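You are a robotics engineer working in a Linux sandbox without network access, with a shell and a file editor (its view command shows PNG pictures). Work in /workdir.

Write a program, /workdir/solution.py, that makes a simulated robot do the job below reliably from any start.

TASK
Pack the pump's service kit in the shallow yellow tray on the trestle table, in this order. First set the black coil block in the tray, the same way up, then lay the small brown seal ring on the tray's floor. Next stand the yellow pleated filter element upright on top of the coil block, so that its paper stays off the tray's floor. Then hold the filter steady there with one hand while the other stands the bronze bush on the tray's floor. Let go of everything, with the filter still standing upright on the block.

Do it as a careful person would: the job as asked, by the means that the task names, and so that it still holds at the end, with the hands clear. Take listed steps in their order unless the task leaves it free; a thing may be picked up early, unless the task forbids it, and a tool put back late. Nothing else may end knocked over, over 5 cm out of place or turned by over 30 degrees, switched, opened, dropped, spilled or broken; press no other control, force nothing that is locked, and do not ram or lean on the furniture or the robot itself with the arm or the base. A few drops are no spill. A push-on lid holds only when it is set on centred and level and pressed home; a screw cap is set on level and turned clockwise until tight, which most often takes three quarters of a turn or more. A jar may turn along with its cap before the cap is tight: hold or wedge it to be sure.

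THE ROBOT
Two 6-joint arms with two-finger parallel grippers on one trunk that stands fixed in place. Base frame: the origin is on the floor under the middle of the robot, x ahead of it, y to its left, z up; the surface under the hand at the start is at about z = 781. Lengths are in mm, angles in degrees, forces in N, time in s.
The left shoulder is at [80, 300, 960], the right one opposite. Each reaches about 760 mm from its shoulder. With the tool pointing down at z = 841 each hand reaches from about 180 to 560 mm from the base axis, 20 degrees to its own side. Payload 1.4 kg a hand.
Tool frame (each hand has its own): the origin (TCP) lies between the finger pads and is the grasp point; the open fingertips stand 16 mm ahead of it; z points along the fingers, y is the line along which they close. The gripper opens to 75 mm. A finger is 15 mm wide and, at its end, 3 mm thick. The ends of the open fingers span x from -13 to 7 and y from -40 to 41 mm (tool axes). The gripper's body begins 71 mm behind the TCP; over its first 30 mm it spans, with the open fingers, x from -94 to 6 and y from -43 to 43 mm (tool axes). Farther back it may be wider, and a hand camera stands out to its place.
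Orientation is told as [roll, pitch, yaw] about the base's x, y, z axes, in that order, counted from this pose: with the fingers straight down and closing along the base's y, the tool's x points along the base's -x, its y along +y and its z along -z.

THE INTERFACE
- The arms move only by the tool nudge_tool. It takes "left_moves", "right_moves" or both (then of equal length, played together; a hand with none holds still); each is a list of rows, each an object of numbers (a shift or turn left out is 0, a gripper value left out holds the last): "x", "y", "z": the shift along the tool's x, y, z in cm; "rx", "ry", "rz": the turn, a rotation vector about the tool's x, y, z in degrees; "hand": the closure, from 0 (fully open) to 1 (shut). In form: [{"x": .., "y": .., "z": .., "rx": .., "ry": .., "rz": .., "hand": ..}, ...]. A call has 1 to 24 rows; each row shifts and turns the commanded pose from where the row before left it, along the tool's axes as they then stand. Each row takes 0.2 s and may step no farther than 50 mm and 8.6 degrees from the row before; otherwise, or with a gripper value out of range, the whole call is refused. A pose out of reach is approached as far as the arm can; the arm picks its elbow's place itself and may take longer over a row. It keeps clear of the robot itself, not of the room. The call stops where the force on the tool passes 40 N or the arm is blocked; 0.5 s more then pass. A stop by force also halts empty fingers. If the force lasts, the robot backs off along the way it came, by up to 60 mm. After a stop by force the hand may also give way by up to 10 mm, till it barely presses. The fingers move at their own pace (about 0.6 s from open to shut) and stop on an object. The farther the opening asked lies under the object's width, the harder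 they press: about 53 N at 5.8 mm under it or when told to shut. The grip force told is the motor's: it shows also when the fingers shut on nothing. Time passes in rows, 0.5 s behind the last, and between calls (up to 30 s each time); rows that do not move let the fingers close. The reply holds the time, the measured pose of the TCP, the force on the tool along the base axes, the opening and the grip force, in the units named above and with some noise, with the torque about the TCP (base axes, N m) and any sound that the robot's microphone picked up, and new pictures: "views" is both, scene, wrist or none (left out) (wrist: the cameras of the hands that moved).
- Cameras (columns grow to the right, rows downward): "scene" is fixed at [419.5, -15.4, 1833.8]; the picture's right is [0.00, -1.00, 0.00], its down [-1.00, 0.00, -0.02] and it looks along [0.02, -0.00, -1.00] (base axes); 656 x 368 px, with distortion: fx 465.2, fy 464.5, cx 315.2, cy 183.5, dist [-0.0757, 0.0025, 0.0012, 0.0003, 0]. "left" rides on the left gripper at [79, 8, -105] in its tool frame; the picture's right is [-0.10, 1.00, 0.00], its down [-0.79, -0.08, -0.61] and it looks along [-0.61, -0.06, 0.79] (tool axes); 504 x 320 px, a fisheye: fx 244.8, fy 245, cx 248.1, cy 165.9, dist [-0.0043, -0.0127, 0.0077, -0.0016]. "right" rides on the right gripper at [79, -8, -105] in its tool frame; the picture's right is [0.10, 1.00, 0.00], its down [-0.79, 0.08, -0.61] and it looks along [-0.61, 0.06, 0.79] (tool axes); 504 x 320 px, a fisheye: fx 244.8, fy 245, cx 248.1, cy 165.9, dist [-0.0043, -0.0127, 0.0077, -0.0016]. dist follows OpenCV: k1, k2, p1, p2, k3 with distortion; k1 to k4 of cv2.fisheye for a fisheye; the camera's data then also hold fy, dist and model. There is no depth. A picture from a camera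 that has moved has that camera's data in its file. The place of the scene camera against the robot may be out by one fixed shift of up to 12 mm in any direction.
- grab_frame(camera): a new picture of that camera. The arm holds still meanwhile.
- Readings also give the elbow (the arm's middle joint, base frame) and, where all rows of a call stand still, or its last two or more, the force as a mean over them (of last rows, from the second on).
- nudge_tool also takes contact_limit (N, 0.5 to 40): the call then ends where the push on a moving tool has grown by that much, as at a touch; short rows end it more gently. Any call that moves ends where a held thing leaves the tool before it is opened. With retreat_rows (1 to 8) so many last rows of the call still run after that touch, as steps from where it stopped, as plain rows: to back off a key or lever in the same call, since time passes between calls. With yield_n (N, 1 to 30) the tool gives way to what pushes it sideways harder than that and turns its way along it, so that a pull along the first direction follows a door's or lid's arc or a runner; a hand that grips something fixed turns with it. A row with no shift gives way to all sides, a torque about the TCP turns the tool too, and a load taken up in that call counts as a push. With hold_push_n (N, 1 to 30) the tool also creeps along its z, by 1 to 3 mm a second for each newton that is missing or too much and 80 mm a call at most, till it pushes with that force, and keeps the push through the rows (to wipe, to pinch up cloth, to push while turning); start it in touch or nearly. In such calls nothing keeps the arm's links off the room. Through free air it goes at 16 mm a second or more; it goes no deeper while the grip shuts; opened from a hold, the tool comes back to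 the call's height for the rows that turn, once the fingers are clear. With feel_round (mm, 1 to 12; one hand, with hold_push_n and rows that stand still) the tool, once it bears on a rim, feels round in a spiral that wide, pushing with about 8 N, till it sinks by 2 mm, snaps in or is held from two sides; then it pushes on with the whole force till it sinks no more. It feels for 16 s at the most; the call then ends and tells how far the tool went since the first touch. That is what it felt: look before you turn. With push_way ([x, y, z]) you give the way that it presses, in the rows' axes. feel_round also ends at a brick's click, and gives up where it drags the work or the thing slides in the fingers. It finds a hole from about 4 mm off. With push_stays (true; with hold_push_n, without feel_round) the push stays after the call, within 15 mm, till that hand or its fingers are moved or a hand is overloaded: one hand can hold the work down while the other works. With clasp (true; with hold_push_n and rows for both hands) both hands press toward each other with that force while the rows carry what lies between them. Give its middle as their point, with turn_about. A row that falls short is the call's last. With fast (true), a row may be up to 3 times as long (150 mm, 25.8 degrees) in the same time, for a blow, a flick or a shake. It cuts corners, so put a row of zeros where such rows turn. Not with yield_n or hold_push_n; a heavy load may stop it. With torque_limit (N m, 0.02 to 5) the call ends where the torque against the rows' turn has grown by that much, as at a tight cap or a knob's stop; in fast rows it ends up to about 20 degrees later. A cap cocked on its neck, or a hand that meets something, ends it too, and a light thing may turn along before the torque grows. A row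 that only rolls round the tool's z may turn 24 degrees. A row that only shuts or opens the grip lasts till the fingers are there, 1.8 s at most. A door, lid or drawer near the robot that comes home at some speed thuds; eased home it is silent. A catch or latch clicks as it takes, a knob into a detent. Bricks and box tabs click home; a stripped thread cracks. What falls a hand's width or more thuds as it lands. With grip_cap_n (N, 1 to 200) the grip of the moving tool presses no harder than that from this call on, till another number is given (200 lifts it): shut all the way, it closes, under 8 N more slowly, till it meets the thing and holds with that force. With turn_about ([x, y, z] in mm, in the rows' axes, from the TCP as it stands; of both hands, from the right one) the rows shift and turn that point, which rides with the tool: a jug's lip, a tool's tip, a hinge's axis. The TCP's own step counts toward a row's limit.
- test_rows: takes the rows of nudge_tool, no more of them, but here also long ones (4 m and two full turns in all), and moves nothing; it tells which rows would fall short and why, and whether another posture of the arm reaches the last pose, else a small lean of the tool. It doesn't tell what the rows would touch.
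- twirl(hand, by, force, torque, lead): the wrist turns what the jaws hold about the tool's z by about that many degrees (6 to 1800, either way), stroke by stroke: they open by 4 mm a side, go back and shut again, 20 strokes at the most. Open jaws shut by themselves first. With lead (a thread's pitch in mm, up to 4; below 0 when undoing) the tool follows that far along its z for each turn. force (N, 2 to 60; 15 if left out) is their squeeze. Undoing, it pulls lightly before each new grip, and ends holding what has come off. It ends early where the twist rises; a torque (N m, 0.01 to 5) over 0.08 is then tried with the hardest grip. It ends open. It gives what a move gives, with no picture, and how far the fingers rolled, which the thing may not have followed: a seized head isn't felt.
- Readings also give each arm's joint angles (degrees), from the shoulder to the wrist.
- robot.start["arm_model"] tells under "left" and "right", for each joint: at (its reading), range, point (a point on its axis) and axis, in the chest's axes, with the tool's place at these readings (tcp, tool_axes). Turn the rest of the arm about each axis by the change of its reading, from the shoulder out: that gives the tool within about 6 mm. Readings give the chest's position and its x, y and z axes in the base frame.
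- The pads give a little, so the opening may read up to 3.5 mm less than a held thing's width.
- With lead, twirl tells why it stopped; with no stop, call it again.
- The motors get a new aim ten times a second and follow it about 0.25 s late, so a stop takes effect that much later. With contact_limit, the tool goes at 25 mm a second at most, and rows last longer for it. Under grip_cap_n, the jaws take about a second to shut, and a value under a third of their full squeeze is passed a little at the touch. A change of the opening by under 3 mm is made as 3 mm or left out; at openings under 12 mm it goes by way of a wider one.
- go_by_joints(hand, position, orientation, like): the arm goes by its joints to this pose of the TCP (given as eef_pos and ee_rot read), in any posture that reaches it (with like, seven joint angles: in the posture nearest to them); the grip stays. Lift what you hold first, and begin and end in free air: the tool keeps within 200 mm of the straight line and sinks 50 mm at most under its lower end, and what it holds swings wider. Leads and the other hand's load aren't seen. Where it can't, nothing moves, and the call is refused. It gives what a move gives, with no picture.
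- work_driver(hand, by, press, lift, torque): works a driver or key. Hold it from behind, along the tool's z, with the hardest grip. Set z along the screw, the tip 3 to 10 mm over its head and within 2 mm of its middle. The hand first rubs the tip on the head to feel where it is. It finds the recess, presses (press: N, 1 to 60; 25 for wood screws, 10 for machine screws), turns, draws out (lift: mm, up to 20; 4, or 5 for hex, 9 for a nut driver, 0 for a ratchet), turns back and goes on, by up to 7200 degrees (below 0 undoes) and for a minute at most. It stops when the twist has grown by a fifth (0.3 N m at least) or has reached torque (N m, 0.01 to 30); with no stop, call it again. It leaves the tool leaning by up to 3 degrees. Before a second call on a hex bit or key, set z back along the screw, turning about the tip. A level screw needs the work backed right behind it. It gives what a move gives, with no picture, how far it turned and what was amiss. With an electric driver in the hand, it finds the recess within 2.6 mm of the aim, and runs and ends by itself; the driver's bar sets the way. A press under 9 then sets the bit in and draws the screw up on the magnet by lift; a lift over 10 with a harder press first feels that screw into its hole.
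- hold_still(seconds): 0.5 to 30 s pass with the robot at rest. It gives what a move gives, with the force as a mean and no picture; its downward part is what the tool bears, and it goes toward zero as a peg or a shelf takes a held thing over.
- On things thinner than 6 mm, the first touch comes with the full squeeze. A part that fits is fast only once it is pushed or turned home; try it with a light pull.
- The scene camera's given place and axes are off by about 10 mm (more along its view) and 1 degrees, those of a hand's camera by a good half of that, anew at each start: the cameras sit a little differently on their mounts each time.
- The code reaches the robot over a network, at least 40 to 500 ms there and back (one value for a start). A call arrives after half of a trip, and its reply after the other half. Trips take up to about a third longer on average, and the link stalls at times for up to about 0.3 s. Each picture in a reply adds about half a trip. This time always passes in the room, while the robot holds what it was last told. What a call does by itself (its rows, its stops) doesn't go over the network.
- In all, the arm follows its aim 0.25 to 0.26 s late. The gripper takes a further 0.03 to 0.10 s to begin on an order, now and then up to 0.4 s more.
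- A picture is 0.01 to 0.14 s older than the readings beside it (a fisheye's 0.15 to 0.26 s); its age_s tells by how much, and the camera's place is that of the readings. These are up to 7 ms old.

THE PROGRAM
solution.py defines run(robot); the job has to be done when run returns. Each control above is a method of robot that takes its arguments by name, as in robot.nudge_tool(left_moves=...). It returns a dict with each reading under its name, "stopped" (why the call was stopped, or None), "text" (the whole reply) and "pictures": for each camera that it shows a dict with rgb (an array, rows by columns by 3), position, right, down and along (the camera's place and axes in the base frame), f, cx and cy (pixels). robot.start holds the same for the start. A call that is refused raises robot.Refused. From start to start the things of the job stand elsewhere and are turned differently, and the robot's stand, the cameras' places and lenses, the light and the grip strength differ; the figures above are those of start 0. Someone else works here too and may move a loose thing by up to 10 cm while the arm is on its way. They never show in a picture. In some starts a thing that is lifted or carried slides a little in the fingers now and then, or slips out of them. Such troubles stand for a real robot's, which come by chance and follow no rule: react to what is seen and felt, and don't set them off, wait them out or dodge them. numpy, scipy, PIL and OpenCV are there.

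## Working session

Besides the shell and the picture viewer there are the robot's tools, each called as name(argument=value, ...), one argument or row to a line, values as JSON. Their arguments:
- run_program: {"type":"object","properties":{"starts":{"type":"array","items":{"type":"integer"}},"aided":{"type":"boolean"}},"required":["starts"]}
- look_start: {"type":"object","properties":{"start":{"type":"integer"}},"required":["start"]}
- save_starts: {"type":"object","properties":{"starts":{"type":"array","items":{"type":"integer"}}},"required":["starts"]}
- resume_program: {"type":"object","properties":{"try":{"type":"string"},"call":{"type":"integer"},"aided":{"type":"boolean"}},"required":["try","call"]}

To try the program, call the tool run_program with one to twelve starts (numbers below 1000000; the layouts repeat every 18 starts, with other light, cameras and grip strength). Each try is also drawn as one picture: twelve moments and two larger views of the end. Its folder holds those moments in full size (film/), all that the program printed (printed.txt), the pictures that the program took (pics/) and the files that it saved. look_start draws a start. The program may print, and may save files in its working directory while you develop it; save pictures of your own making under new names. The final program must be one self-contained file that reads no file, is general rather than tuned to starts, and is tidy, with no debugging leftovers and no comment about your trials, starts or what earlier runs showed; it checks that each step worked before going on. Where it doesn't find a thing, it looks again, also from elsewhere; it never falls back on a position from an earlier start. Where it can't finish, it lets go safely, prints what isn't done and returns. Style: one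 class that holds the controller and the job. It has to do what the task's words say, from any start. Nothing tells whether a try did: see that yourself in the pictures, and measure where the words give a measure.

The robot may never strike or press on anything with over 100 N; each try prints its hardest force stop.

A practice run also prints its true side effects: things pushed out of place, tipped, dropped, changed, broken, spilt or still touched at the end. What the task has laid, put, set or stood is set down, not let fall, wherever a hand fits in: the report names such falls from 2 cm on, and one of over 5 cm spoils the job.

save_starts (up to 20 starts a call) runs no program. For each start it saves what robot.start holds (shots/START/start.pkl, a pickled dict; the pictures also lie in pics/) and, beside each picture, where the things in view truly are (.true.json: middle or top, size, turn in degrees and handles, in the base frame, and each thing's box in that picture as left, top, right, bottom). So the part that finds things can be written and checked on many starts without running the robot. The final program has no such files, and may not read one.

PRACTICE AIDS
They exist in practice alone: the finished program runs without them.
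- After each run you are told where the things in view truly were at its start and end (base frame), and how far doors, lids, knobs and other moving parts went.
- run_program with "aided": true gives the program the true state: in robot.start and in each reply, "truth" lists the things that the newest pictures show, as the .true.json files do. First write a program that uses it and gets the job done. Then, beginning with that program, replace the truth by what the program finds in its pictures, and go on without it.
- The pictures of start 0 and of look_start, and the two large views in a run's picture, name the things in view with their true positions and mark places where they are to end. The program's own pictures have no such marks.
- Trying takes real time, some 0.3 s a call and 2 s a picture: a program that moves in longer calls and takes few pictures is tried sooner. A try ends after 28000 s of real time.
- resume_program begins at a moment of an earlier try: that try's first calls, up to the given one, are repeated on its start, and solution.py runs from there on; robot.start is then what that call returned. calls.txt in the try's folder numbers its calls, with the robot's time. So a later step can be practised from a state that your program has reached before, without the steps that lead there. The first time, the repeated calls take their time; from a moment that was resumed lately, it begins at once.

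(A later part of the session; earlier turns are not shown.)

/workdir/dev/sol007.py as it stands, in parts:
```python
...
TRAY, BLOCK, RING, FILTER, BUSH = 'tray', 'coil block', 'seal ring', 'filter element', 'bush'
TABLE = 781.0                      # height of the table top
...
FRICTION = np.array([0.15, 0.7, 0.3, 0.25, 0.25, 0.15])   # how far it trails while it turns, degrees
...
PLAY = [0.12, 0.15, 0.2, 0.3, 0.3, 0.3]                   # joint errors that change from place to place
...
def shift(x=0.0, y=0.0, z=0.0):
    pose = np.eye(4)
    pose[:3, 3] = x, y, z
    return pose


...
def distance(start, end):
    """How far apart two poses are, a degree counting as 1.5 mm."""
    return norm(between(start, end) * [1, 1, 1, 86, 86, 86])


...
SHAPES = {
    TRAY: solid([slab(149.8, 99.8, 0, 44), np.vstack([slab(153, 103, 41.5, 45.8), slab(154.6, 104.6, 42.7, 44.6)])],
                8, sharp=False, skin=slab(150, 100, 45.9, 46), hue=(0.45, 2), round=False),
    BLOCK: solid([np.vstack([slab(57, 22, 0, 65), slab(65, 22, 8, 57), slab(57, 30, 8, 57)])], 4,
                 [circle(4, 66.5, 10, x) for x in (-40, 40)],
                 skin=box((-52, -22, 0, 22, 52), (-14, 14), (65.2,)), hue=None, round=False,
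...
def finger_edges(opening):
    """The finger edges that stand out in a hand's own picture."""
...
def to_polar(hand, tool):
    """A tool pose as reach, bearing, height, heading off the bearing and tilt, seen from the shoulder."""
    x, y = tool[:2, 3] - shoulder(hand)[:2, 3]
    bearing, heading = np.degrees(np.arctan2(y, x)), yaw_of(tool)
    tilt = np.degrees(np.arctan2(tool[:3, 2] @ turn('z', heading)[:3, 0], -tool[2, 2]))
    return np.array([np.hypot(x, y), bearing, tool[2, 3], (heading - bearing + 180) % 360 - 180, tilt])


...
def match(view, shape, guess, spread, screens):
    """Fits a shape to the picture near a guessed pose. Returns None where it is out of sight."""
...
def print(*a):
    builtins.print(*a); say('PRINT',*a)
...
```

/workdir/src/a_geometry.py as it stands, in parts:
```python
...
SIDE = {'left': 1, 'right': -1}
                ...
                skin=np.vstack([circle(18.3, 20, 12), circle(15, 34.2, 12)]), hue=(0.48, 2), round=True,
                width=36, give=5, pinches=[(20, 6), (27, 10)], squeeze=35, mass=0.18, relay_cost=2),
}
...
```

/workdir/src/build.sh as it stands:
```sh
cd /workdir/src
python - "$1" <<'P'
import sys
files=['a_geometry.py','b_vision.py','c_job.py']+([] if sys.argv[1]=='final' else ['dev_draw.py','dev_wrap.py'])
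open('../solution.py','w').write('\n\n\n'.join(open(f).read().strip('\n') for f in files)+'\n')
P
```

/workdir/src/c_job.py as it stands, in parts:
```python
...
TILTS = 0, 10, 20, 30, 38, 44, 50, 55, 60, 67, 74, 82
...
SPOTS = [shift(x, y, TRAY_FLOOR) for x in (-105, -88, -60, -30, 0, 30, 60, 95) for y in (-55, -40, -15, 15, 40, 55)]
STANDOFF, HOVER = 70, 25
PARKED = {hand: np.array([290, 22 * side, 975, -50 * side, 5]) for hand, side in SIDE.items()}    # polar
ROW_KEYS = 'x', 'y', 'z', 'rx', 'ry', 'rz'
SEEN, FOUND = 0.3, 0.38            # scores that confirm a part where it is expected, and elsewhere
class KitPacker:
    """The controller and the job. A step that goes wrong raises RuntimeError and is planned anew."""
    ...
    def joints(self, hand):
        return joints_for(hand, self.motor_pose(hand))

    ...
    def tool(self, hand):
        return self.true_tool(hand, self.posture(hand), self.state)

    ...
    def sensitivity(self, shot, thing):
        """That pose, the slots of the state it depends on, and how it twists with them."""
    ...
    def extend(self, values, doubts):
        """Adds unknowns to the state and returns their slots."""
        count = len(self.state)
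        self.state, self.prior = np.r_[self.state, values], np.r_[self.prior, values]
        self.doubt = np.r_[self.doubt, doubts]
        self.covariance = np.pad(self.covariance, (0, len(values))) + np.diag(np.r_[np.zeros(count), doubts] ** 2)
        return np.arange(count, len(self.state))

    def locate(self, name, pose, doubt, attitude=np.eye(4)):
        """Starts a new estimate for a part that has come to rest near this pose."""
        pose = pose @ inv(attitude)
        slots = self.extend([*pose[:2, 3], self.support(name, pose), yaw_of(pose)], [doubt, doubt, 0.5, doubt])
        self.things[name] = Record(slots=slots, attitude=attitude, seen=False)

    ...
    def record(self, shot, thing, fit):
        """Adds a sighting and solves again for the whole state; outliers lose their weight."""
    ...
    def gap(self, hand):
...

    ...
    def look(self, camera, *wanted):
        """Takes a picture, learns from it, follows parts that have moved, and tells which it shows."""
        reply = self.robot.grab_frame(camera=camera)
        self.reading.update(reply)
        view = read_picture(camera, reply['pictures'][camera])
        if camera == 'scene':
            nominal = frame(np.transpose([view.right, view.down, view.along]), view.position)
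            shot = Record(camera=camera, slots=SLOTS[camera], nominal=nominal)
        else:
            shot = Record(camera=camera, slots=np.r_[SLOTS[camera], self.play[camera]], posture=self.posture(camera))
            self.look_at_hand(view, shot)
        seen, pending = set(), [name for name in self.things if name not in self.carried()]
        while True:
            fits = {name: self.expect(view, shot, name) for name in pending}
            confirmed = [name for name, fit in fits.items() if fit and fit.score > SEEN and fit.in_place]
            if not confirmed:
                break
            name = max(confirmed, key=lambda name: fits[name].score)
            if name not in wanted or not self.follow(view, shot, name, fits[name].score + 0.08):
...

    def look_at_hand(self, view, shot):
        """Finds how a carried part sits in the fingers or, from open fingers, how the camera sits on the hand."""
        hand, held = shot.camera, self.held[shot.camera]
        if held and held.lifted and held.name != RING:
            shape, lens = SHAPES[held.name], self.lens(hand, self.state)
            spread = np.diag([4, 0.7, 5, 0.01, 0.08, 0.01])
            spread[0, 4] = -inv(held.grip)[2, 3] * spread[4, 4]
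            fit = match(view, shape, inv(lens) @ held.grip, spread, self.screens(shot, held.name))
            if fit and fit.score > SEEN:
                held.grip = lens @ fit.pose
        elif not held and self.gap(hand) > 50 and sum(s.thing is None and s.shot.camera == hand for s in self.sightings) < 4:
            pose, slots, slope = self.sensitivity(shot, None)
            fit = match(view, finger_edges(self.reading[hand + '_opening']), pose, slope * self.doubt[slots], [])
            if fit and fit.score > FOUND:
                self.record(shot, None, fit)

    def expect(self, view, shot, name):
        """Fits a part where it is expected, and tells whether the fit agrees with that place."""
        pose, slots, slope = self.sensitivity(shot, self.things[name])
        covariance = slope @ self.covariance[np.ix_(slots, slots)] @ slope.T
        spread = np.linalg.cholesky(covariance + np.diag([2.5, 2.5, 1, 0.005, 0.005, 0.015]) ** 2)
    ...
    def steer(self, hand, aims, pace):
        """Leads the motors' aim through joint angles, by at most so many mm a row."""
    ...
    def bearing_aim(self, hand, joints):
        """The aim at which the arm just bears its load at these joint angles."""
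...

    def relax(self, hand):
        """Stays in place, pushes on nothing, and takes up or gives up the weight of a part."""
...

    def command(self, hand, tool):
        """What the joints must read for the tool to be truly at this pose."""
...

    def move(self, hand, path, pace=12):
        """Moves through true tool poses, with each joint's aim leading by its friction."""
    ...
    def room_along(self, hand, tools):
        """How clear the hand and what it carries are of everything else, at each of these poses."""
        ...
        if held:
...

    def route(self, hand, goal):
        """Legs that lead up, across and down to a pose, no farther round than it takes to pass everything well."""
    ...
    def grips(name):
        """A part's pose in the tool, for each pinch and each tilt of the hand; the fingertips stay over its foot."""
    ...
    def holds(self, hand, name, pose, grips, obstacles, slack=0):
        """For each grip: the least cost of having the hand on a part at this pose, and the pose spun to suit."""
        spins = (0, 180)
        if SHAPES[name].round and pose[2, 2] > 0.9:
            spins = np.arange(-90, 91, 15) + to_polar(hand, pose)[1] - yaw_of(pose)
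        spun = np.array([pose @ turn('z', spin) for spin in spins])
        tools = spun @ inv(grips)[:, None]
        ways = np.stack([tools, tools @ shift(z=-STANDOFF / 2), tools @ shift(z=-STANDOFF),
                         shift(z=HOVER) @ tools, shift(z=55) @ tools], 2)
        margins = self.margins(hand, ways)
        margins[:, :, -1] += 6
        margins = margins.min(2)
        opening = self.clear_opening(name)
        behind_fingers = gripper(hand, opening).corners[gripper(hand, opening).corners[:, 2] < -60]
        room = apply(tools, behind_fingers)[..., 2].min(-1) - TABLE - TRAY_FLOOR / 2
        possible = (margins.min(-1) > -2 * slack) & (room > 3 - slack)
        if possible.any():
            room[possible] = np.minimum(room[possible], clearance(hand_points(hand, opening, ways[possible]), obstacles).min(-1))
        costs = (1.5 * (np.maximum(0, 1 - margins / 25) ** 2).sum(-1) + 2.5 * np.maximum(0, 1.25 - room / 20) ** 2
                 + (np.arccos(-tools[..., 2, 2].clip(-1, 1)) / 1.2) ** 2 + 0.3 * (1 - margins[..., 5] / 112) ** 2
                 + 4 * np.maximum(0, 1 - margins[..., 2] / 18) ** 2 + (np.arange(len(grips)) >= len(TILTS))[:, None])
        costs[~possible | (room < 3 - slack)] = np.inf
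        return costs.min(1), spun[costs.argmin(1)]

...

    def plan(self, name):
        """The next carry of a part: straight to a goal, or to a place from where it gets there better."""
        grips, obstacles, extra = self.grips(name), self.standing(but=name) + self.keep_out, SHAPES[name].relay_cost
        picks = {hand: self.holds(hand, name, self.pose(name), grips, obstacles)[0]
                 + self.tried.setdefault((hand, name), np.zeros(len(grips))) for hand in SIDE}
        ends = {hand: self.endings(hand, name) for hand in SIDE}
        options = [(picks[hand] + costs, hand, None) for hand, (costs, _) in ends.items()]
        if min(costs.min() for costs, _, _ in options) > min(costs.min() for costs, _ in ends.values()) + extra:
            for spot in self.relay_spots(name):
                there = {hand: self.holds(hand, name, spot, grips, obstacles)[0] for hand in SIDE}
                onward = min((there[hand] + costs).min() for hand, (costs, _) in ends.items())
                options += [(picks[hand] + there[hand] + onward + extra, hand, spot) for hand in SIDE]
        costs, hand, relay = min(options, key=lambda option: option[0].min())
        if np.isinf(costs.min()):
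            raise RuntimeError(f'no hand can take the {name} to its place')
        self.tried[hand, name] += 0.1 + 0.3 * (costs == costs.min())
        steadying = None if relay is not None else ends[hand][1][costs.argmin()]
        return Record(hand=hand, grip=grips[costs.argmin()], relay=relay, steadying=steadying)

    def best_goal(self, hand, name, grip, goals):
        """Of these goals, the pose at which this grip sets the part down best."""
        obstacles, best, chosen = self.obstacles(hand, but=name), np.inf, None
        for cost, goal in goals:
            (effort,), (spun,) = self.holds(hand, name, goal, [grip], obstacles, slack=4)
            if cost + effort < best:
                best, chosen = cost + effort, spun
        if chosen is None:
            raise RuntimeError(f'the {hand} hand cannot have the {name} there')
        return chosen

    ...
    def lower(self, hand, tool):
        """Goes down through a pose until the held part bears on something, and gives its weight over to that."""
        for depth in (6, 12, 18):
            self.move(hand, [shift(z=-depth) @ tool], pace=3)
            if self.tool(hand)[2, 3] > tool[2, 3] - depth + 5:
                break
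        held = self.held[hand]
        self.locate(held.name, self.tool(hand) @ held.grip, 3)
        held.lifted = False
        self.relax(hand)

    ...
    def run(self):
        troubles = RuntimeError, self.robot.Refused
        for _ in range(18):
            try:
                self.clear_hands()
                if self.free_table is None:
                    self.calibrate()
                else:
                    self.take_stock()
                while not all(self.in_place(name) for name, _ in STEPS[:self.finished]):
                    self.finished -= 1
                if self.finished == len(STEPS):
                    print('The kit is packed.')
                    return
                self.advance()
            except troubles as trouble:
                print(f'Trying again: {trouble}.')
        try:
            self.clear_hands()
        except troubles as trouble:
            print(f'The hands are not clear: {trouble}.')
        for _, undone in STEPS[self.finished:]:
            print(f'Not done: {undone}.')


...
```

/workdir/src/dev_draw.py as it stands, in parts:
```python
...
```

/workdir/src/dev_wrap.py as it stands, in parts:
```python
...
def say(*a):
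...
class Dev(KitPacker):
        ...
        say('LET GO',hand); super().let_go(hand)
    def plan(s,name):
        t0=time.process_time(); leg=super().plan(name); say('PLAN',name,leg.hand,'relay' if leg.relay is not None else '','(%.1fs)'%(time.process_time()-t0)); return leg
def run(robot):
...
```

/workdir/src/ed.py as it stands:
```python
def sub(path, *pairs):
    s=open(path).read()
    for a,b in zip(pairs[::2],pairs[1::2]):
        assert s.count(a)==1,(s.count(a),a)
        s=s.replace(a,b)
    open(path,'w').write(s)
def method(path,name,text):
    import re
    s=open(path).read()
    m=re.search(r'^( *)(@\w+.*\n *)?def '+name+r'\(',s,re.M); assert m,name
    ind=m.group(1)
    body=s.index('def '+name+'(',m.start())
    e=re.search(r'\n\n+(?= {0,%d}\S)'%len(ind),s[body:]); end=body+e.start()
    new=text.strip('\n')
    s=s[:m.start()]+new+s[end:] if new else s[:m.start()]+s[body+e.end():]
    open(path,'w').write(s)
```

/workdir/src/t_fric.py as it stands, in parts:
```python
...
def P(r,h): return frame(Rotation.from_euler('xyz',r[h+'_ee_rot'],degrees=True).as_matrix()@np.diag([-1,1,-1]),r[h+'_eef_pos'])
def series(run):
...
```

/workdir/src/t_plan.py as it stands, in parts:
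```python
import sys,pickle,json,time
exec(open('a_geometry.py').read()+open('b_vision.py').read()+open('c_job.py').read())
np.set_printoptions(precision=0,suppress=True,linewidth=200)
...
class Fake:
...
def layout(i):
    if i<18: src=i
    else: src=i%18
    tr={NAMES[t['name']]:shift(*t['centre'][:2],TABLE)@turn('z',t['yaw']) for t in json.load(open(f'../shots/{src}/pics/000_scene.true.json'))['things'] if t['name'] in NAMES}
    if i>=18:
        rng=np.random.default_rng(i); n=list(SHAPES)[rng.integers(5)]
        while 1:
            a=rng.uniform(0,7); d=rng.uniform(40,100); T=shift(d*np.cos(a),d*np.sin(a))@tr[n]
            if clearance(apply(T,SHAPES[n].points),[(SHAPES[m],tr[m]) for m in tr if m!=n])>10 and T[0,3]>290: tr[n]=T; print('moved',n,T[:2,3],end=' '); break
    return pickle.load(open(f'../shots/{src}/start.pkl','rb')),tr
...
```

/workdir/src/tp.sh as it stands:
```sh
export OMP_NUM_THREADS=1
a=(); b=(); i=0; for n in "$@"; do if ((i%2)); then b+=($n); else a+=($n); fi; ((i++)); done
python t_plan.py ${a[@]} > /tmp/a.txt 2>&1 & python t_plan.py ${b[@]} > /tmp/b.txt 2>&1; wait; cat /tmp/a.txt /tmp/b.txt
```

```bash
cd /workdir/src; cat > t_settle.py <<'E'
import re
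exec(open('t_fric.py').read().split("if __name__")[0])
for run in sys.argv[1:]:
    S={o.n:o for o in series('../runs/'+run)}; L=open('../runs/'+run+'/out.txt').read().split('\n'); chain=[]; prev=None
    for i,l in enumerate(L):
        m=re.match(r'    #(\d+) t',l)
        if m and i+1<len(L) and 'miss' in L[i+1]: chain.append((S[int(m.group(1))],L[i+1].strip()))
        elif 'miss' in l or 'TRUTH' in l: continue
        else:
            small=[c for c in chain if abs(c[0].dq).max()<2.5]
            if len(small)>=4:
                print(run,'r',to_polar(chain[-1][0].h,P(chain[-1][0].r,chain[-1][0].h)).round(0))
                for o,t in chain[-6:]: print('   ',o.n,'lag',o.e,'moved',o.dq,t[:24])
            chain=[]
E
python t_settle.py $(cd ../runs; ls -d 007*) > /tmp/s.txt; grep -c " r " /tmp/s.txt; head -100 /tmp/s.txt
```

```text
5
007_start18 r [488.   1. 806. -75.  23.]
    105 lag [ 0.24 -0.31 -0.02  0.64  0.27  0.49] moved [-0.01 -0.27  2.2  -2.04  0.07  0.22] miss [ 0.  -0.8 -6.8] [-
    106 lag [ 0.26 -0.56 -0.56  0.32 -0.18  0.5 ] moved [ 0.04 -0.05 -0.52  1.83 -0.22 -0.05] miss [-4.9 -0.1 -4.5] [ 
    107 lag [ 0.19 -0.79 -0.75  0.19  0.13  0.37] moved [ 0.09  0.   -0.38 -1.41  0.2   0.16] miss [ 3.1  0.6 -2.5] [-
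    108 lag [ 0.15 -0.81 -0.71  0.37  0.05  0.02] moved [-0.03 -0.21 -0.24  0.91  0.   -0.04] miss [1.  0.2 0.1] [-0.2
    109 lag [ 0.13  2.17  1.34 -2.22 -0.05  0.12] moved [-0.    0.34  1.35 -1.2   0.01 -0.19] miss [-2.  -0.1  7.5] [ 
007_start18 r [505.  10. 952.  -1.  51.]
    136 lag [-0.04  0.98 -0.26 -0.48  0.18 -0.09] moved [ 0.12  0.    1.   -2.6   0.62 -0.25] miss [3.1 0.3 9.8] [ 0.1
    137 lag [-0.16  1.7  -0.28  0.72 -0.24  0.03] moved [ 0.1  -0.    0.39 -0.69 -0.08 -0.07] miss [3.4 1.4 9. ] [-0. 
    138 lag [-0.34  1.71  0.3   2.11 -0.36  0.15] moved [-0.1   0.72 -0.59 -0.22  0.06  0.13] miss [6.8 1.  7.7] [ 0.1
    139 lag [-0.19  1.75  0.82  3.43 -0.12  0.43] moved [-0.17 -0.03  0.05  0.07 -0.36 -0.29] miss [6.5 0.3 7.4] [-0.1
    140 lag [-0.05  1.74  1.25  4.99  0.35  0.54] moved [ 0.18  0.04  0.1  -0.24  0.22  0.17] miss [6.6 1.4 7. ] [-0. 
007_start18 r [513.  10. 951.  -2.  58.]
    142 lag [ 0.07 -0.01  0.31  0.78  0.25  0.38] moved [ 0.05 -2.93  5.82 -6.58  0.37  0.24] miss [ 1.3 -0.7  8.3] [ 
    143 lag [ 0.    1.02 -1.13  0.87 -0.13  0.03] moved [ 0.16  0.38 -1.04  1.74 -0.15 -0.31] miss [0.5 0.7 7.2] [-0.1
    144 lag [ 0.08  1.4  -0.27  1.17 -0.05  0.35] moved [-0.14  0.39 -0.25 -0.24 -0.03 -0.02] miss [ 2.5 -0.1  6.4] [-
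    145 lag [ 0.05  1.5   0.07  2.06 -0.12  0.37] moved [ 0.1   0.29  0.   -0.58  0.14  0.17] miss [4.1 0.8 5.7] [ 0.1
    146 lag [ 0.01  1.62  0.33  3.02 -0.15  0.48] moved [ 0.02 -0.02  0.08 -0.06 -0.05 -0.1 ] miss [3.9 1.  5.5] [-0. 
    147 lag [ 0.02  2.16  0.81  3.3  -0.19  0.48] moved [-0.04  0.86  1.99 -6.84  0.03  0.12] miss [14.6  2.5 21. ] [ 
007_start19 r [572.   9. 827.   5.  38.]
    53 lag [ 0.08 -5.55 -2.87 -7.65 -0.59  0.06] moved [ 0.12  0.    0.09  0.14 -0.49  0.24] miss [-1.4  2.2 -5.6] [-
    54 lag [-0.03 -6.01 -3.17 -7.3  -0.12 -0.24] moved [-0.13 -0.09  0.08 -0.1   0.03 -0.34] miss [-1.   0.6 -5.1] [-
    55 lag [-0.02 -6.37 -3.27 -7.29  0.06  0.07] moved [ 0.   -0.1  -0.18  0.36  0.21 -0.  ] miss [-1.1 -0.  -3.8] [-
    56 lag [-0.03 -2.94 -1.31 -9.42 -0.13  0.23] moved [ 0.03  0.87  0.16 -1.56  0.38  0.06] miss [ 2.1 -0.3  5.9] [ 
007_start27 r [565. -49. 825.  51.  38.]
    49 lag [-0.02 -3.29 -3.39 -4.17 -3.41  0.21] moved [ 0.53  1.07 -1.76  0.76 -0.03 -0.25] miss [ 3.5  1.9 -4.5] [-
    50 lag [-0.26 -4.66 -2.63 -4.41 -3.44  0.13] moved [-0.13 -0.15  0.11 -0.56  0.28  0.52] miss [ 3.1 -0.6 -3.3] [ 
    51 lag [-0.34 -4.93 -3.55 -3.24 -3.4  -0.32] moved [-0.14 -0.42  1.45 -0.7  -0.1  -0.28] miss [ 0.6  0.8 -6.4] [-
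    52 lag [-0.35 -5.44 -3.65 -3.8  -3.37 -0.02] moved [-0.09  0.17 -0.79  1.63  0.03  0.  ] miss [-1.9  2.6 -5.5] [-
    53 lag [-0.3  -5.71 -2.64 -5.02 -3.46 -0.02] moved [-0.05 -0.27 -1.09 -0.55  0.12  0.19] miss [ 1.8 -4.   3.6] [ 
    54 lag [-0.07 -2.51 -1.51 -5.44 -4.11 -0.33] moved [-0.11  1.    0.63 -1.83 -0.39  0.31] miss [ 2.9 -5.3  8.9] [ 
```

```bash
cd /workdir/runs; cat > ../src/t_movers.py <<'E'
import re,sys,numpy as np
for run in sys.argv[1:]:
    L=open(run+'/out.txt').read().split('\n'); held=set()
    for i,l in enumerate(L):
        if l.startswith('GRASP'): cur=' '.join(l.split()[2:])
        if l.startswith('  gripped'): held.add(cur)
        if l.startswith('PLAN'): held=set()
        m=re.match(r'\s+TRUTH moved (.*?) (\[.*?\]) -> (\[.*?\])',l)
        if m and m.group(1) not in held:
            a,b=eval(m.group(2)),eval(m.group(3))
            if np.linalg.norm(np.subtract(a,b))>20:
                j=i
                while 'look' not in L[j]: j-=1
                print(run,l.strip()); print('\n'.join('     '+x.strip()[:70] for x in L[j:i] if 'miss' not in x and 'err' not in x and ' 3 rows' not in x))
E
python ../src/t_movers.py 00[3-7]*
```

```text
Traceback (most recent call last):
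  File "/workdir/runs/../src/t_movers.py", line 3, in <module>
    L=open(run+'/out.txt').read().split('\n'); held=set()
      ~~~~^^^^^^^^^^^^^^^^
FileNotFoundError: [Errno 2] No such file or directory: '003_start13/out.txt'
```

```bash
cd /workdir/runs; python ../src/t_movers.py $(ls */out.txt | xargs -n1 dirname); cat /tmp/d1.txt /tmp/d2.txt | grep 007
```

```text
005_start7 TRUTH moved seal ring [443.0, -183.0, 790.0] -> [415.0, -119.0, 790.0] tilt 0
     #119 look right want ['seal']: tray 0.85, seal 0.81, filt 0.75, coil 0
006_start4 TRUTH moved coil block [415.0, 100.0, 813.0] -> [512.0, 107.0, 813.0] tilt 0
     #27 look scene want ['tray', 'coil', 'seal', 'filt', 'bush']: tray 0.8
     PLAN coil block left  (6.7s)
     GRASP left coil block
     #28 t85 l 24 rows [389.2  93.  971.3] F [-4.9  5.1 -3.1] op 75.0 0.1
006_start7 TRUTH moved bush [677.0, 49.0, 798.0] -> [629.0, 114.0, 798.0] tilt 0
     #181 look right want ['filt']: tray 0.86, coil 0.76, filt 0.65, bush 0
     #182 t462 r 4 rows [ 564.9 -199.6  932.3] F [-4.6 -0.8 -0.5] op 58.5 1
     gripped at [518.7  10.8 929.4  29.8  37.9] TCP in part [ 1.8 -0.  79.2
     GRASP left bush
     #185 t471 l 24 rows [625.8  67.  981.1] F [-3.3  1.3 -0.6] op 51.5 0.1
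     #186 t472 l 1 rows [625.9  67.1 981.1] F [-5.3  2.4 -1.2] op 51.5 0.1
007_start28 TRUTH moved coil block [435.0, 84.0, 813.0] -> [517.0, 67.0, 813.0] tilt 0
     #27 look scene want ['tray', 'coil', 'seal', 'filt', 'bush']: tray 0.9
     PLAN coil block right  (46.5s)
     GRASP right coil block
     #28 t108 r 24 rows [405.4  24.5 969.7] F [-4.9 -5.7 -2.3] op 74.9 0.1
     #29 t110 r 4 rows [384.7  64.4 969.6] F [-3.5 -5.6 -2.2] op 74.9 0.1
007_start30 TRUTH moved bush [575.0, 54.0, 798.0] -> [546.0, 43.0, 798.0] tilt 0
     #123 look left want []: tray 0.76  (0.5s)
     SET DOWN left
     TRUTH moved filter element [703.0, 76.0, 858.0] -> [700.0, 77.0, 889.0
     #124 t305 l 6 rows [712.8  77.  897.7] F [ 6.3 -2.  -1.6] op 58.9 16.3
     TRUTH moved filter element [700.0, 77.0, 889.0] -> [465.0, 70.0, 906.0
007_start18 18
007_start19 12
007_start21 13
007_start26 16
007_start23 15
007_start24 12
007_start27 18
007_start29 12
007_start32 15
```

```bash
cd /workdir/src; cat > /tmp/e1.py <<'E'
from ed import *
method('c_job.py','look_at_hand','''
    def look_at_hand(self, view, shot):
        """Finds how a carried part sits in the fingers or, from open fingers, how the camera sits on the hand."""
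        hand, held = shot.camera, self.held[shot.camera]
        finger_sightings = sum(seen.thing is None and seen.shot.camera == hand for seen in self.sightings)
        if held and held.lifted and held.name != RING:
            shape, lens, screens = SHAPES[held.name], self.lens(hand, self.state), self.screens(shot, held.name)
            pinch, best, grip = inv(held.grip)[2, 3], SEEN, held.grip
            spread = np.diag([4, 0.7, 3, 0.01, 0.08, 0.01])
            for slide in np.arange(-7, max(1, shape.corners[:, 2].max() - pinch), 7):
                spread[0, 4] = -(pinch + slide) * spread[4, 4]
                fit = match(view, shape, inv(lens) @ grip @ shift(z=-slide), spread, screens)
                if fit and fit.score - 0.003 * abs(slide) > best:
                    best, held.grip = fit.score - 0.003 * abs(slide), lens @ fit.pose
        elif not held and self.gap(hand) > 50 and finger_sightings < 4:
            pose, slots, slope = self.sensitivity(shot, None)
            fit = match(view, finger_edges(self.reading[hand + '_opening']), pose, slope * self.doubt[slots], [])
            if fit and fit.score > FOUND:
                self.record(shot, None, fit)
''')
method('c_job.py','travel','''
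    def cross(self, hand, leg):
        """Follows a leg through free air, where only friction can keep the arm from its aim."""
        if len(leg) > 3 or distance(self.tool(hand), leg[-1]) > 6:
            self.move(hand, leg[1:], pace=35)
            rest = self.bearing_aim(hand, self.joints(hand))
            self.aim[hand] = np.clip(self.aim[hand], rest - FRICTION, rest + FRICTION)
            self.play[hand] = self.extend(np.zeros(6), PLAY)

    def travel(self, hand, goal):
        """Goes to a pose, and looks whether the way is still clear before it goes down among the parts."""
        up, across, down = self.route(hand, goal)
        self.cross(hand, up)
        self.cross(hand, across)
        if goal[2, 3] < min(down[0, 2, 3] - 20, 960):
            room = self.room_along(hand, down).min()
            self.look(hand)
            if self.room_along(hand, down).min() < min(room, 15) - 8:
                raise RuntimeError(f'something has come in the way of the {hand} arm')
        self.cross(hand, down)
''')
sub('c_job.py','''        for depth in (6, 12, 18):
            self.move(hand, [shift(z=-depth) @ tool], pace=3)
            if self.tool(hand)[2, 3] > tool[2, 3] - depth + 5:
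''','''        for depth in range(-2, 19, 4):
            self.move(hand, [shift(z=-depth) @ tool], pace=3)
            if self.tool(hand)[2, 3] > tool[2, 3] - depth + 4 + max(0, -depth):
''')
E
PYTHONPATH=$PYTHONPATH:. python /tmp/e1.py
```

```text
(no output)
```

```bash
cd /workdir/src; cat > /tmp/e2.py <<'E'
from ed import *
method('c_job.py','lower','''
    def lower(self, hand, tool):
        """Goes down through a pose until the held part bears on something, and gives its weight over to that."""
        self.move(hand, [tool], pace=3)
        lead, depth = self.aim[hand] - self.command(hand, tool), 0
        while depth < 24 and self.tool(hand)[2, 3] < tool[2, 3] - depth + 4.5:
            depth += 3
            self.steer(hand, [self.command(hand, shift(z=-depth) @ tool) + lead], 3)
        held = self.held[hand]
        self.locate(held.name, self.tool(hand) @ held.grip, 3)
        held.lifted = False
        self.relax(hand)
''')
E
PYTHONPATH=$PYTHONPATH:. python /tmp/e2.py; cat > t_far.py <<'E'
import sys
sys.argv=sys.argv[:1]
exec(open('t_plan.py').read())
s,tr=layout(3); K=KitPacker(Fake(s))
for name,pin in ((BUSH,[(20,6),(27,10)]),(BUSH,[(20,6),(27,10),(31,13)]),(FILTER,None),(BLOCK,None),(RING,None)):
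  if pin: SHAPES[name].pinches=pin
  for slack in (0,4):
    for r in range(600,790,3):
        c=K.holds('left',name,shift(60+r,300,TABLE),K.grips(name),[],slack)[0]
        if np.isinf(c.min()): break
        best=c.argmin(),c.min()
    print(name,pin,slack,r-3,divmod(best[0],len(TILTS)),best[1])
E
python t_far.py
```

```text
bush [(20, 6), (27, 10)] 0 705 (np.int64(1), np.int64(7)) 7.18154859198493
bush [(20, 6), (27, 10)] 4 708 (np.int64(1), np.int64(7)) 10.579090947098624
bush [(20, 6), (27, 10), (31, 13)] 0 708 (np.int64(2), np.int64(7)) 7.302866509306255
bush [(20, 6), (27, 10), (31, 13)] 4 726 (np.int64(2), np.int64(8)) 10.79070252955949
filter element None 0 765 (np.int64(1), np.int64(11)) 6.790934056296164
filter element None 4 768 (np.int64(1), np.int64(11)) 9.184513483730452
coil block None 0 696 (np.int64(0), np.int64(7)) 5.05746006577643
coil block None 4 714 (np.int64(0), np.int64(8)) 8.862091446487078
seal ring None 0 666 (np.int64(0), np.int64(5)) 4.375553551466126
seal ring None 4 693 (np.int64(0), np.int64(6)) 11.17709290777783
```

```bash
cd /workdir/src; cat > /tmp/e3.py <<'E'
from ed import *
sub('a_geometry.py','pinches=[(20, 6), (27, 10)]','pinches=[(20, 6), (27, 10), (31, 13)]')
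sub('c_job.py','(np.arange(len(grips)) >= len(TILTS))[:, None]','(np.arange(len(grips)) // len(TILTS))[:, None]',
'def plan(self, name):','def plan(self, name, slack=0):',
'''picks = {hand: self.holds(hand, name, self.pose(name), grips, obstacles)[0]''','''picks = {hand: self.holds(hand, name, self.pose(name), grips, obstacles, slack)[0]''',
'''there = {hand: self.holds(hand, name, spot, grips, obstacles)[0] for hand in SIDE}''','''there = {hand: self.holds(hand, name, spot, grips, obstacles, slack)[0] for hand in SIDE}''',
'''        if np.isinf(costs.min()):
            raise RuntimeError(f'no hand can take''','''        if np.isinf(costs.min()):
            if not slack:
                return self.plan(name, SLACK)
            raise RuntimeError(f'no hand can take''',
'obstacles, slack=4)','obstacles, SLACK)',
'STANDOFF, HOVER = 70, 25\n','STANDOFF, HOVER, SLACK = 70, 25, 4\n',
'for _ in range(18):','for _ in range(20):')
sub('dev_wrap.py','''    def plan(s,name):
        t0=time.process_time(); leg=super().plan(name); say('PLAN',name,leg.hand,''','''    def plan(s,name,*a):
        t0=time.process_time(); leg=super().plan(name,*a); say('PLAN',name,a,leg.hand,''')
sub('t_plan.py',"    if i>=18:\n","    if i==1003: tr=layout(3)[1]; tr[BUSH]=shift(15,-3)@tr[BUSH]; src=3\n    elif i>=18:\n")
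E
PYTHONPATH=$PYTHONPATH:. python /tmp/e3.py; cat /tmp/d1.txt /tmp/d2.txt | grep 007 | wc -l; timeout 560 bash tp.sh 1003 18 19 20 21 22 23 24
```

```text
10
1003 L:coil r419 h-17 t38 > r565 h45 [-57.  34.] | L:seal r549 h0 t30 > r438 h0 RELAY | R:seal r526 h0 t20 > r457 h-90 [ -0. -40.] | L:filt r559 h0 t38 > r562 h0 [-58.  36.] | R:filt r429 h14 t50L:bush r710 h0 t60 > r675 h0 [107.  39.] |  > r429 h14 [-60.  37.] | The kit is packed.
[161s] moved seal ring [412. 103.] 19 R:coil r541 h-61 t38 > r573 h5 [ 66. -39.] | R:seal r529 h0 t30 > r533 h-60 [30. 40.] | R:filt r648 h0 t50 > r568 h0 [ 61. -38.] | R:filt r568 h44 t50L:bush r573 h0 t38 > r616 h-15 [-87.  38.] |  > r568 h44 [ 60. -38.] | The kit is packed.
[84s] moved coil block [493. 161.] 21 L:coil r454 h-29 t38 > r565 h45 [-57.  34.] | L:seal r549 h0 t30 > r456 h-30 RELAY | R:seal r629 h0 t38 > r359 h-15 [-95. -40.] | L:filt r559 h0 t38 > r562 h0 [-58.  36.] | R:filt r429 h15 t50L:bush r695 h0 t55 > r678 h-15 [90. 14.] |  > r429 h15 [-59.  37.] | The kit is packed.
[70s] moved tray [ 523. -198.] 23 R:coil r532 h32 t20 > r529 h-7 [ 64. -38.] | L:seal r304 h0 t10 > r442 h0 RELAY | R:seal r526 h0 t20 > r516 h60 [30. 55.] | R:filt r705 h0 t67 > r526 h0 [ 60. -38.] | R:filt r526 h44 t50L:bush r428 h0 t44 > r626 h-15 [-59.  14.] |  > r526 h44 [ 60. -38.] | The kit is packed.
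[55s] moved bush [634.  64.] 18 R:coil r499 h36 t30 > r553 h1 [  5. -38.] | L:seal r421 h0 t10 > r483 h0 RELAY | R:seal r528 h0 t20 > r440 h0 [-105.  -40.] | R:filt r645 h0 t50 > r549 h0 [  1. -38.] | R:filt r549 h29 t38L:bush r610 h0 t55 > r681 h0 [-87.  38.] |  > r549 h29 [ -0. -38.] | The kit is packed.
[66s] moved bush [622. 103.] 20 R:coil r444 h38 t10 > r419 h-1 [ 63. -38.] | L:seal r461 h45 t10 > r429 h0 RELAY | R:seal r443 h0 t10 > r396 h75 [30. 40.] | R:filt r576 h0 t38 > r417 h0 [ 61. -38.] | R:filt r417 h29 t20L:bush r591 h0 t44 > r611 h0 [-59.  13.] |  > r417 h29 [ 60. -38.] | The kit is packed.
[128s] moved filter element [656. 134.] 22 R:coil r534 h-21 t20 > r386 h-12 [-56. -37.] | L:seal r386 h0 t20 > r510 h-30 [-60.  40.] | L:filt r618 h0 t44 > r581 h0 [-59. -39.] | R:filt r383 h0 t38L:bush r623 h0 t44 > r605 h-30 [61. 14.] |  > r383 h0 [-60. -38.] | The kit is packed.
[110s] moved coil block [383.  25.] 24 R:coil r458 h-42 t20 > r349 h-4 [-56. -38.] | L:seal r360 h0 t30 > r556 h-30 [-30.  40.] | L:filt r716 h14 t67 > r617 h0 [-59. -39.] | R:filt r345 h15 t38L:bush r528 h0 t44 > r628 h-15 [61. 13.] |  > r345 h15 [-60. -38.] | The kit is packed.
[83s] 
```

```bash
cd /workdir/src; pkill -f t_inhand_dump; bash build.sh; python -c "import ast;ast.parse(open('../solution.py').read())"
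```

```text
(no output)
```

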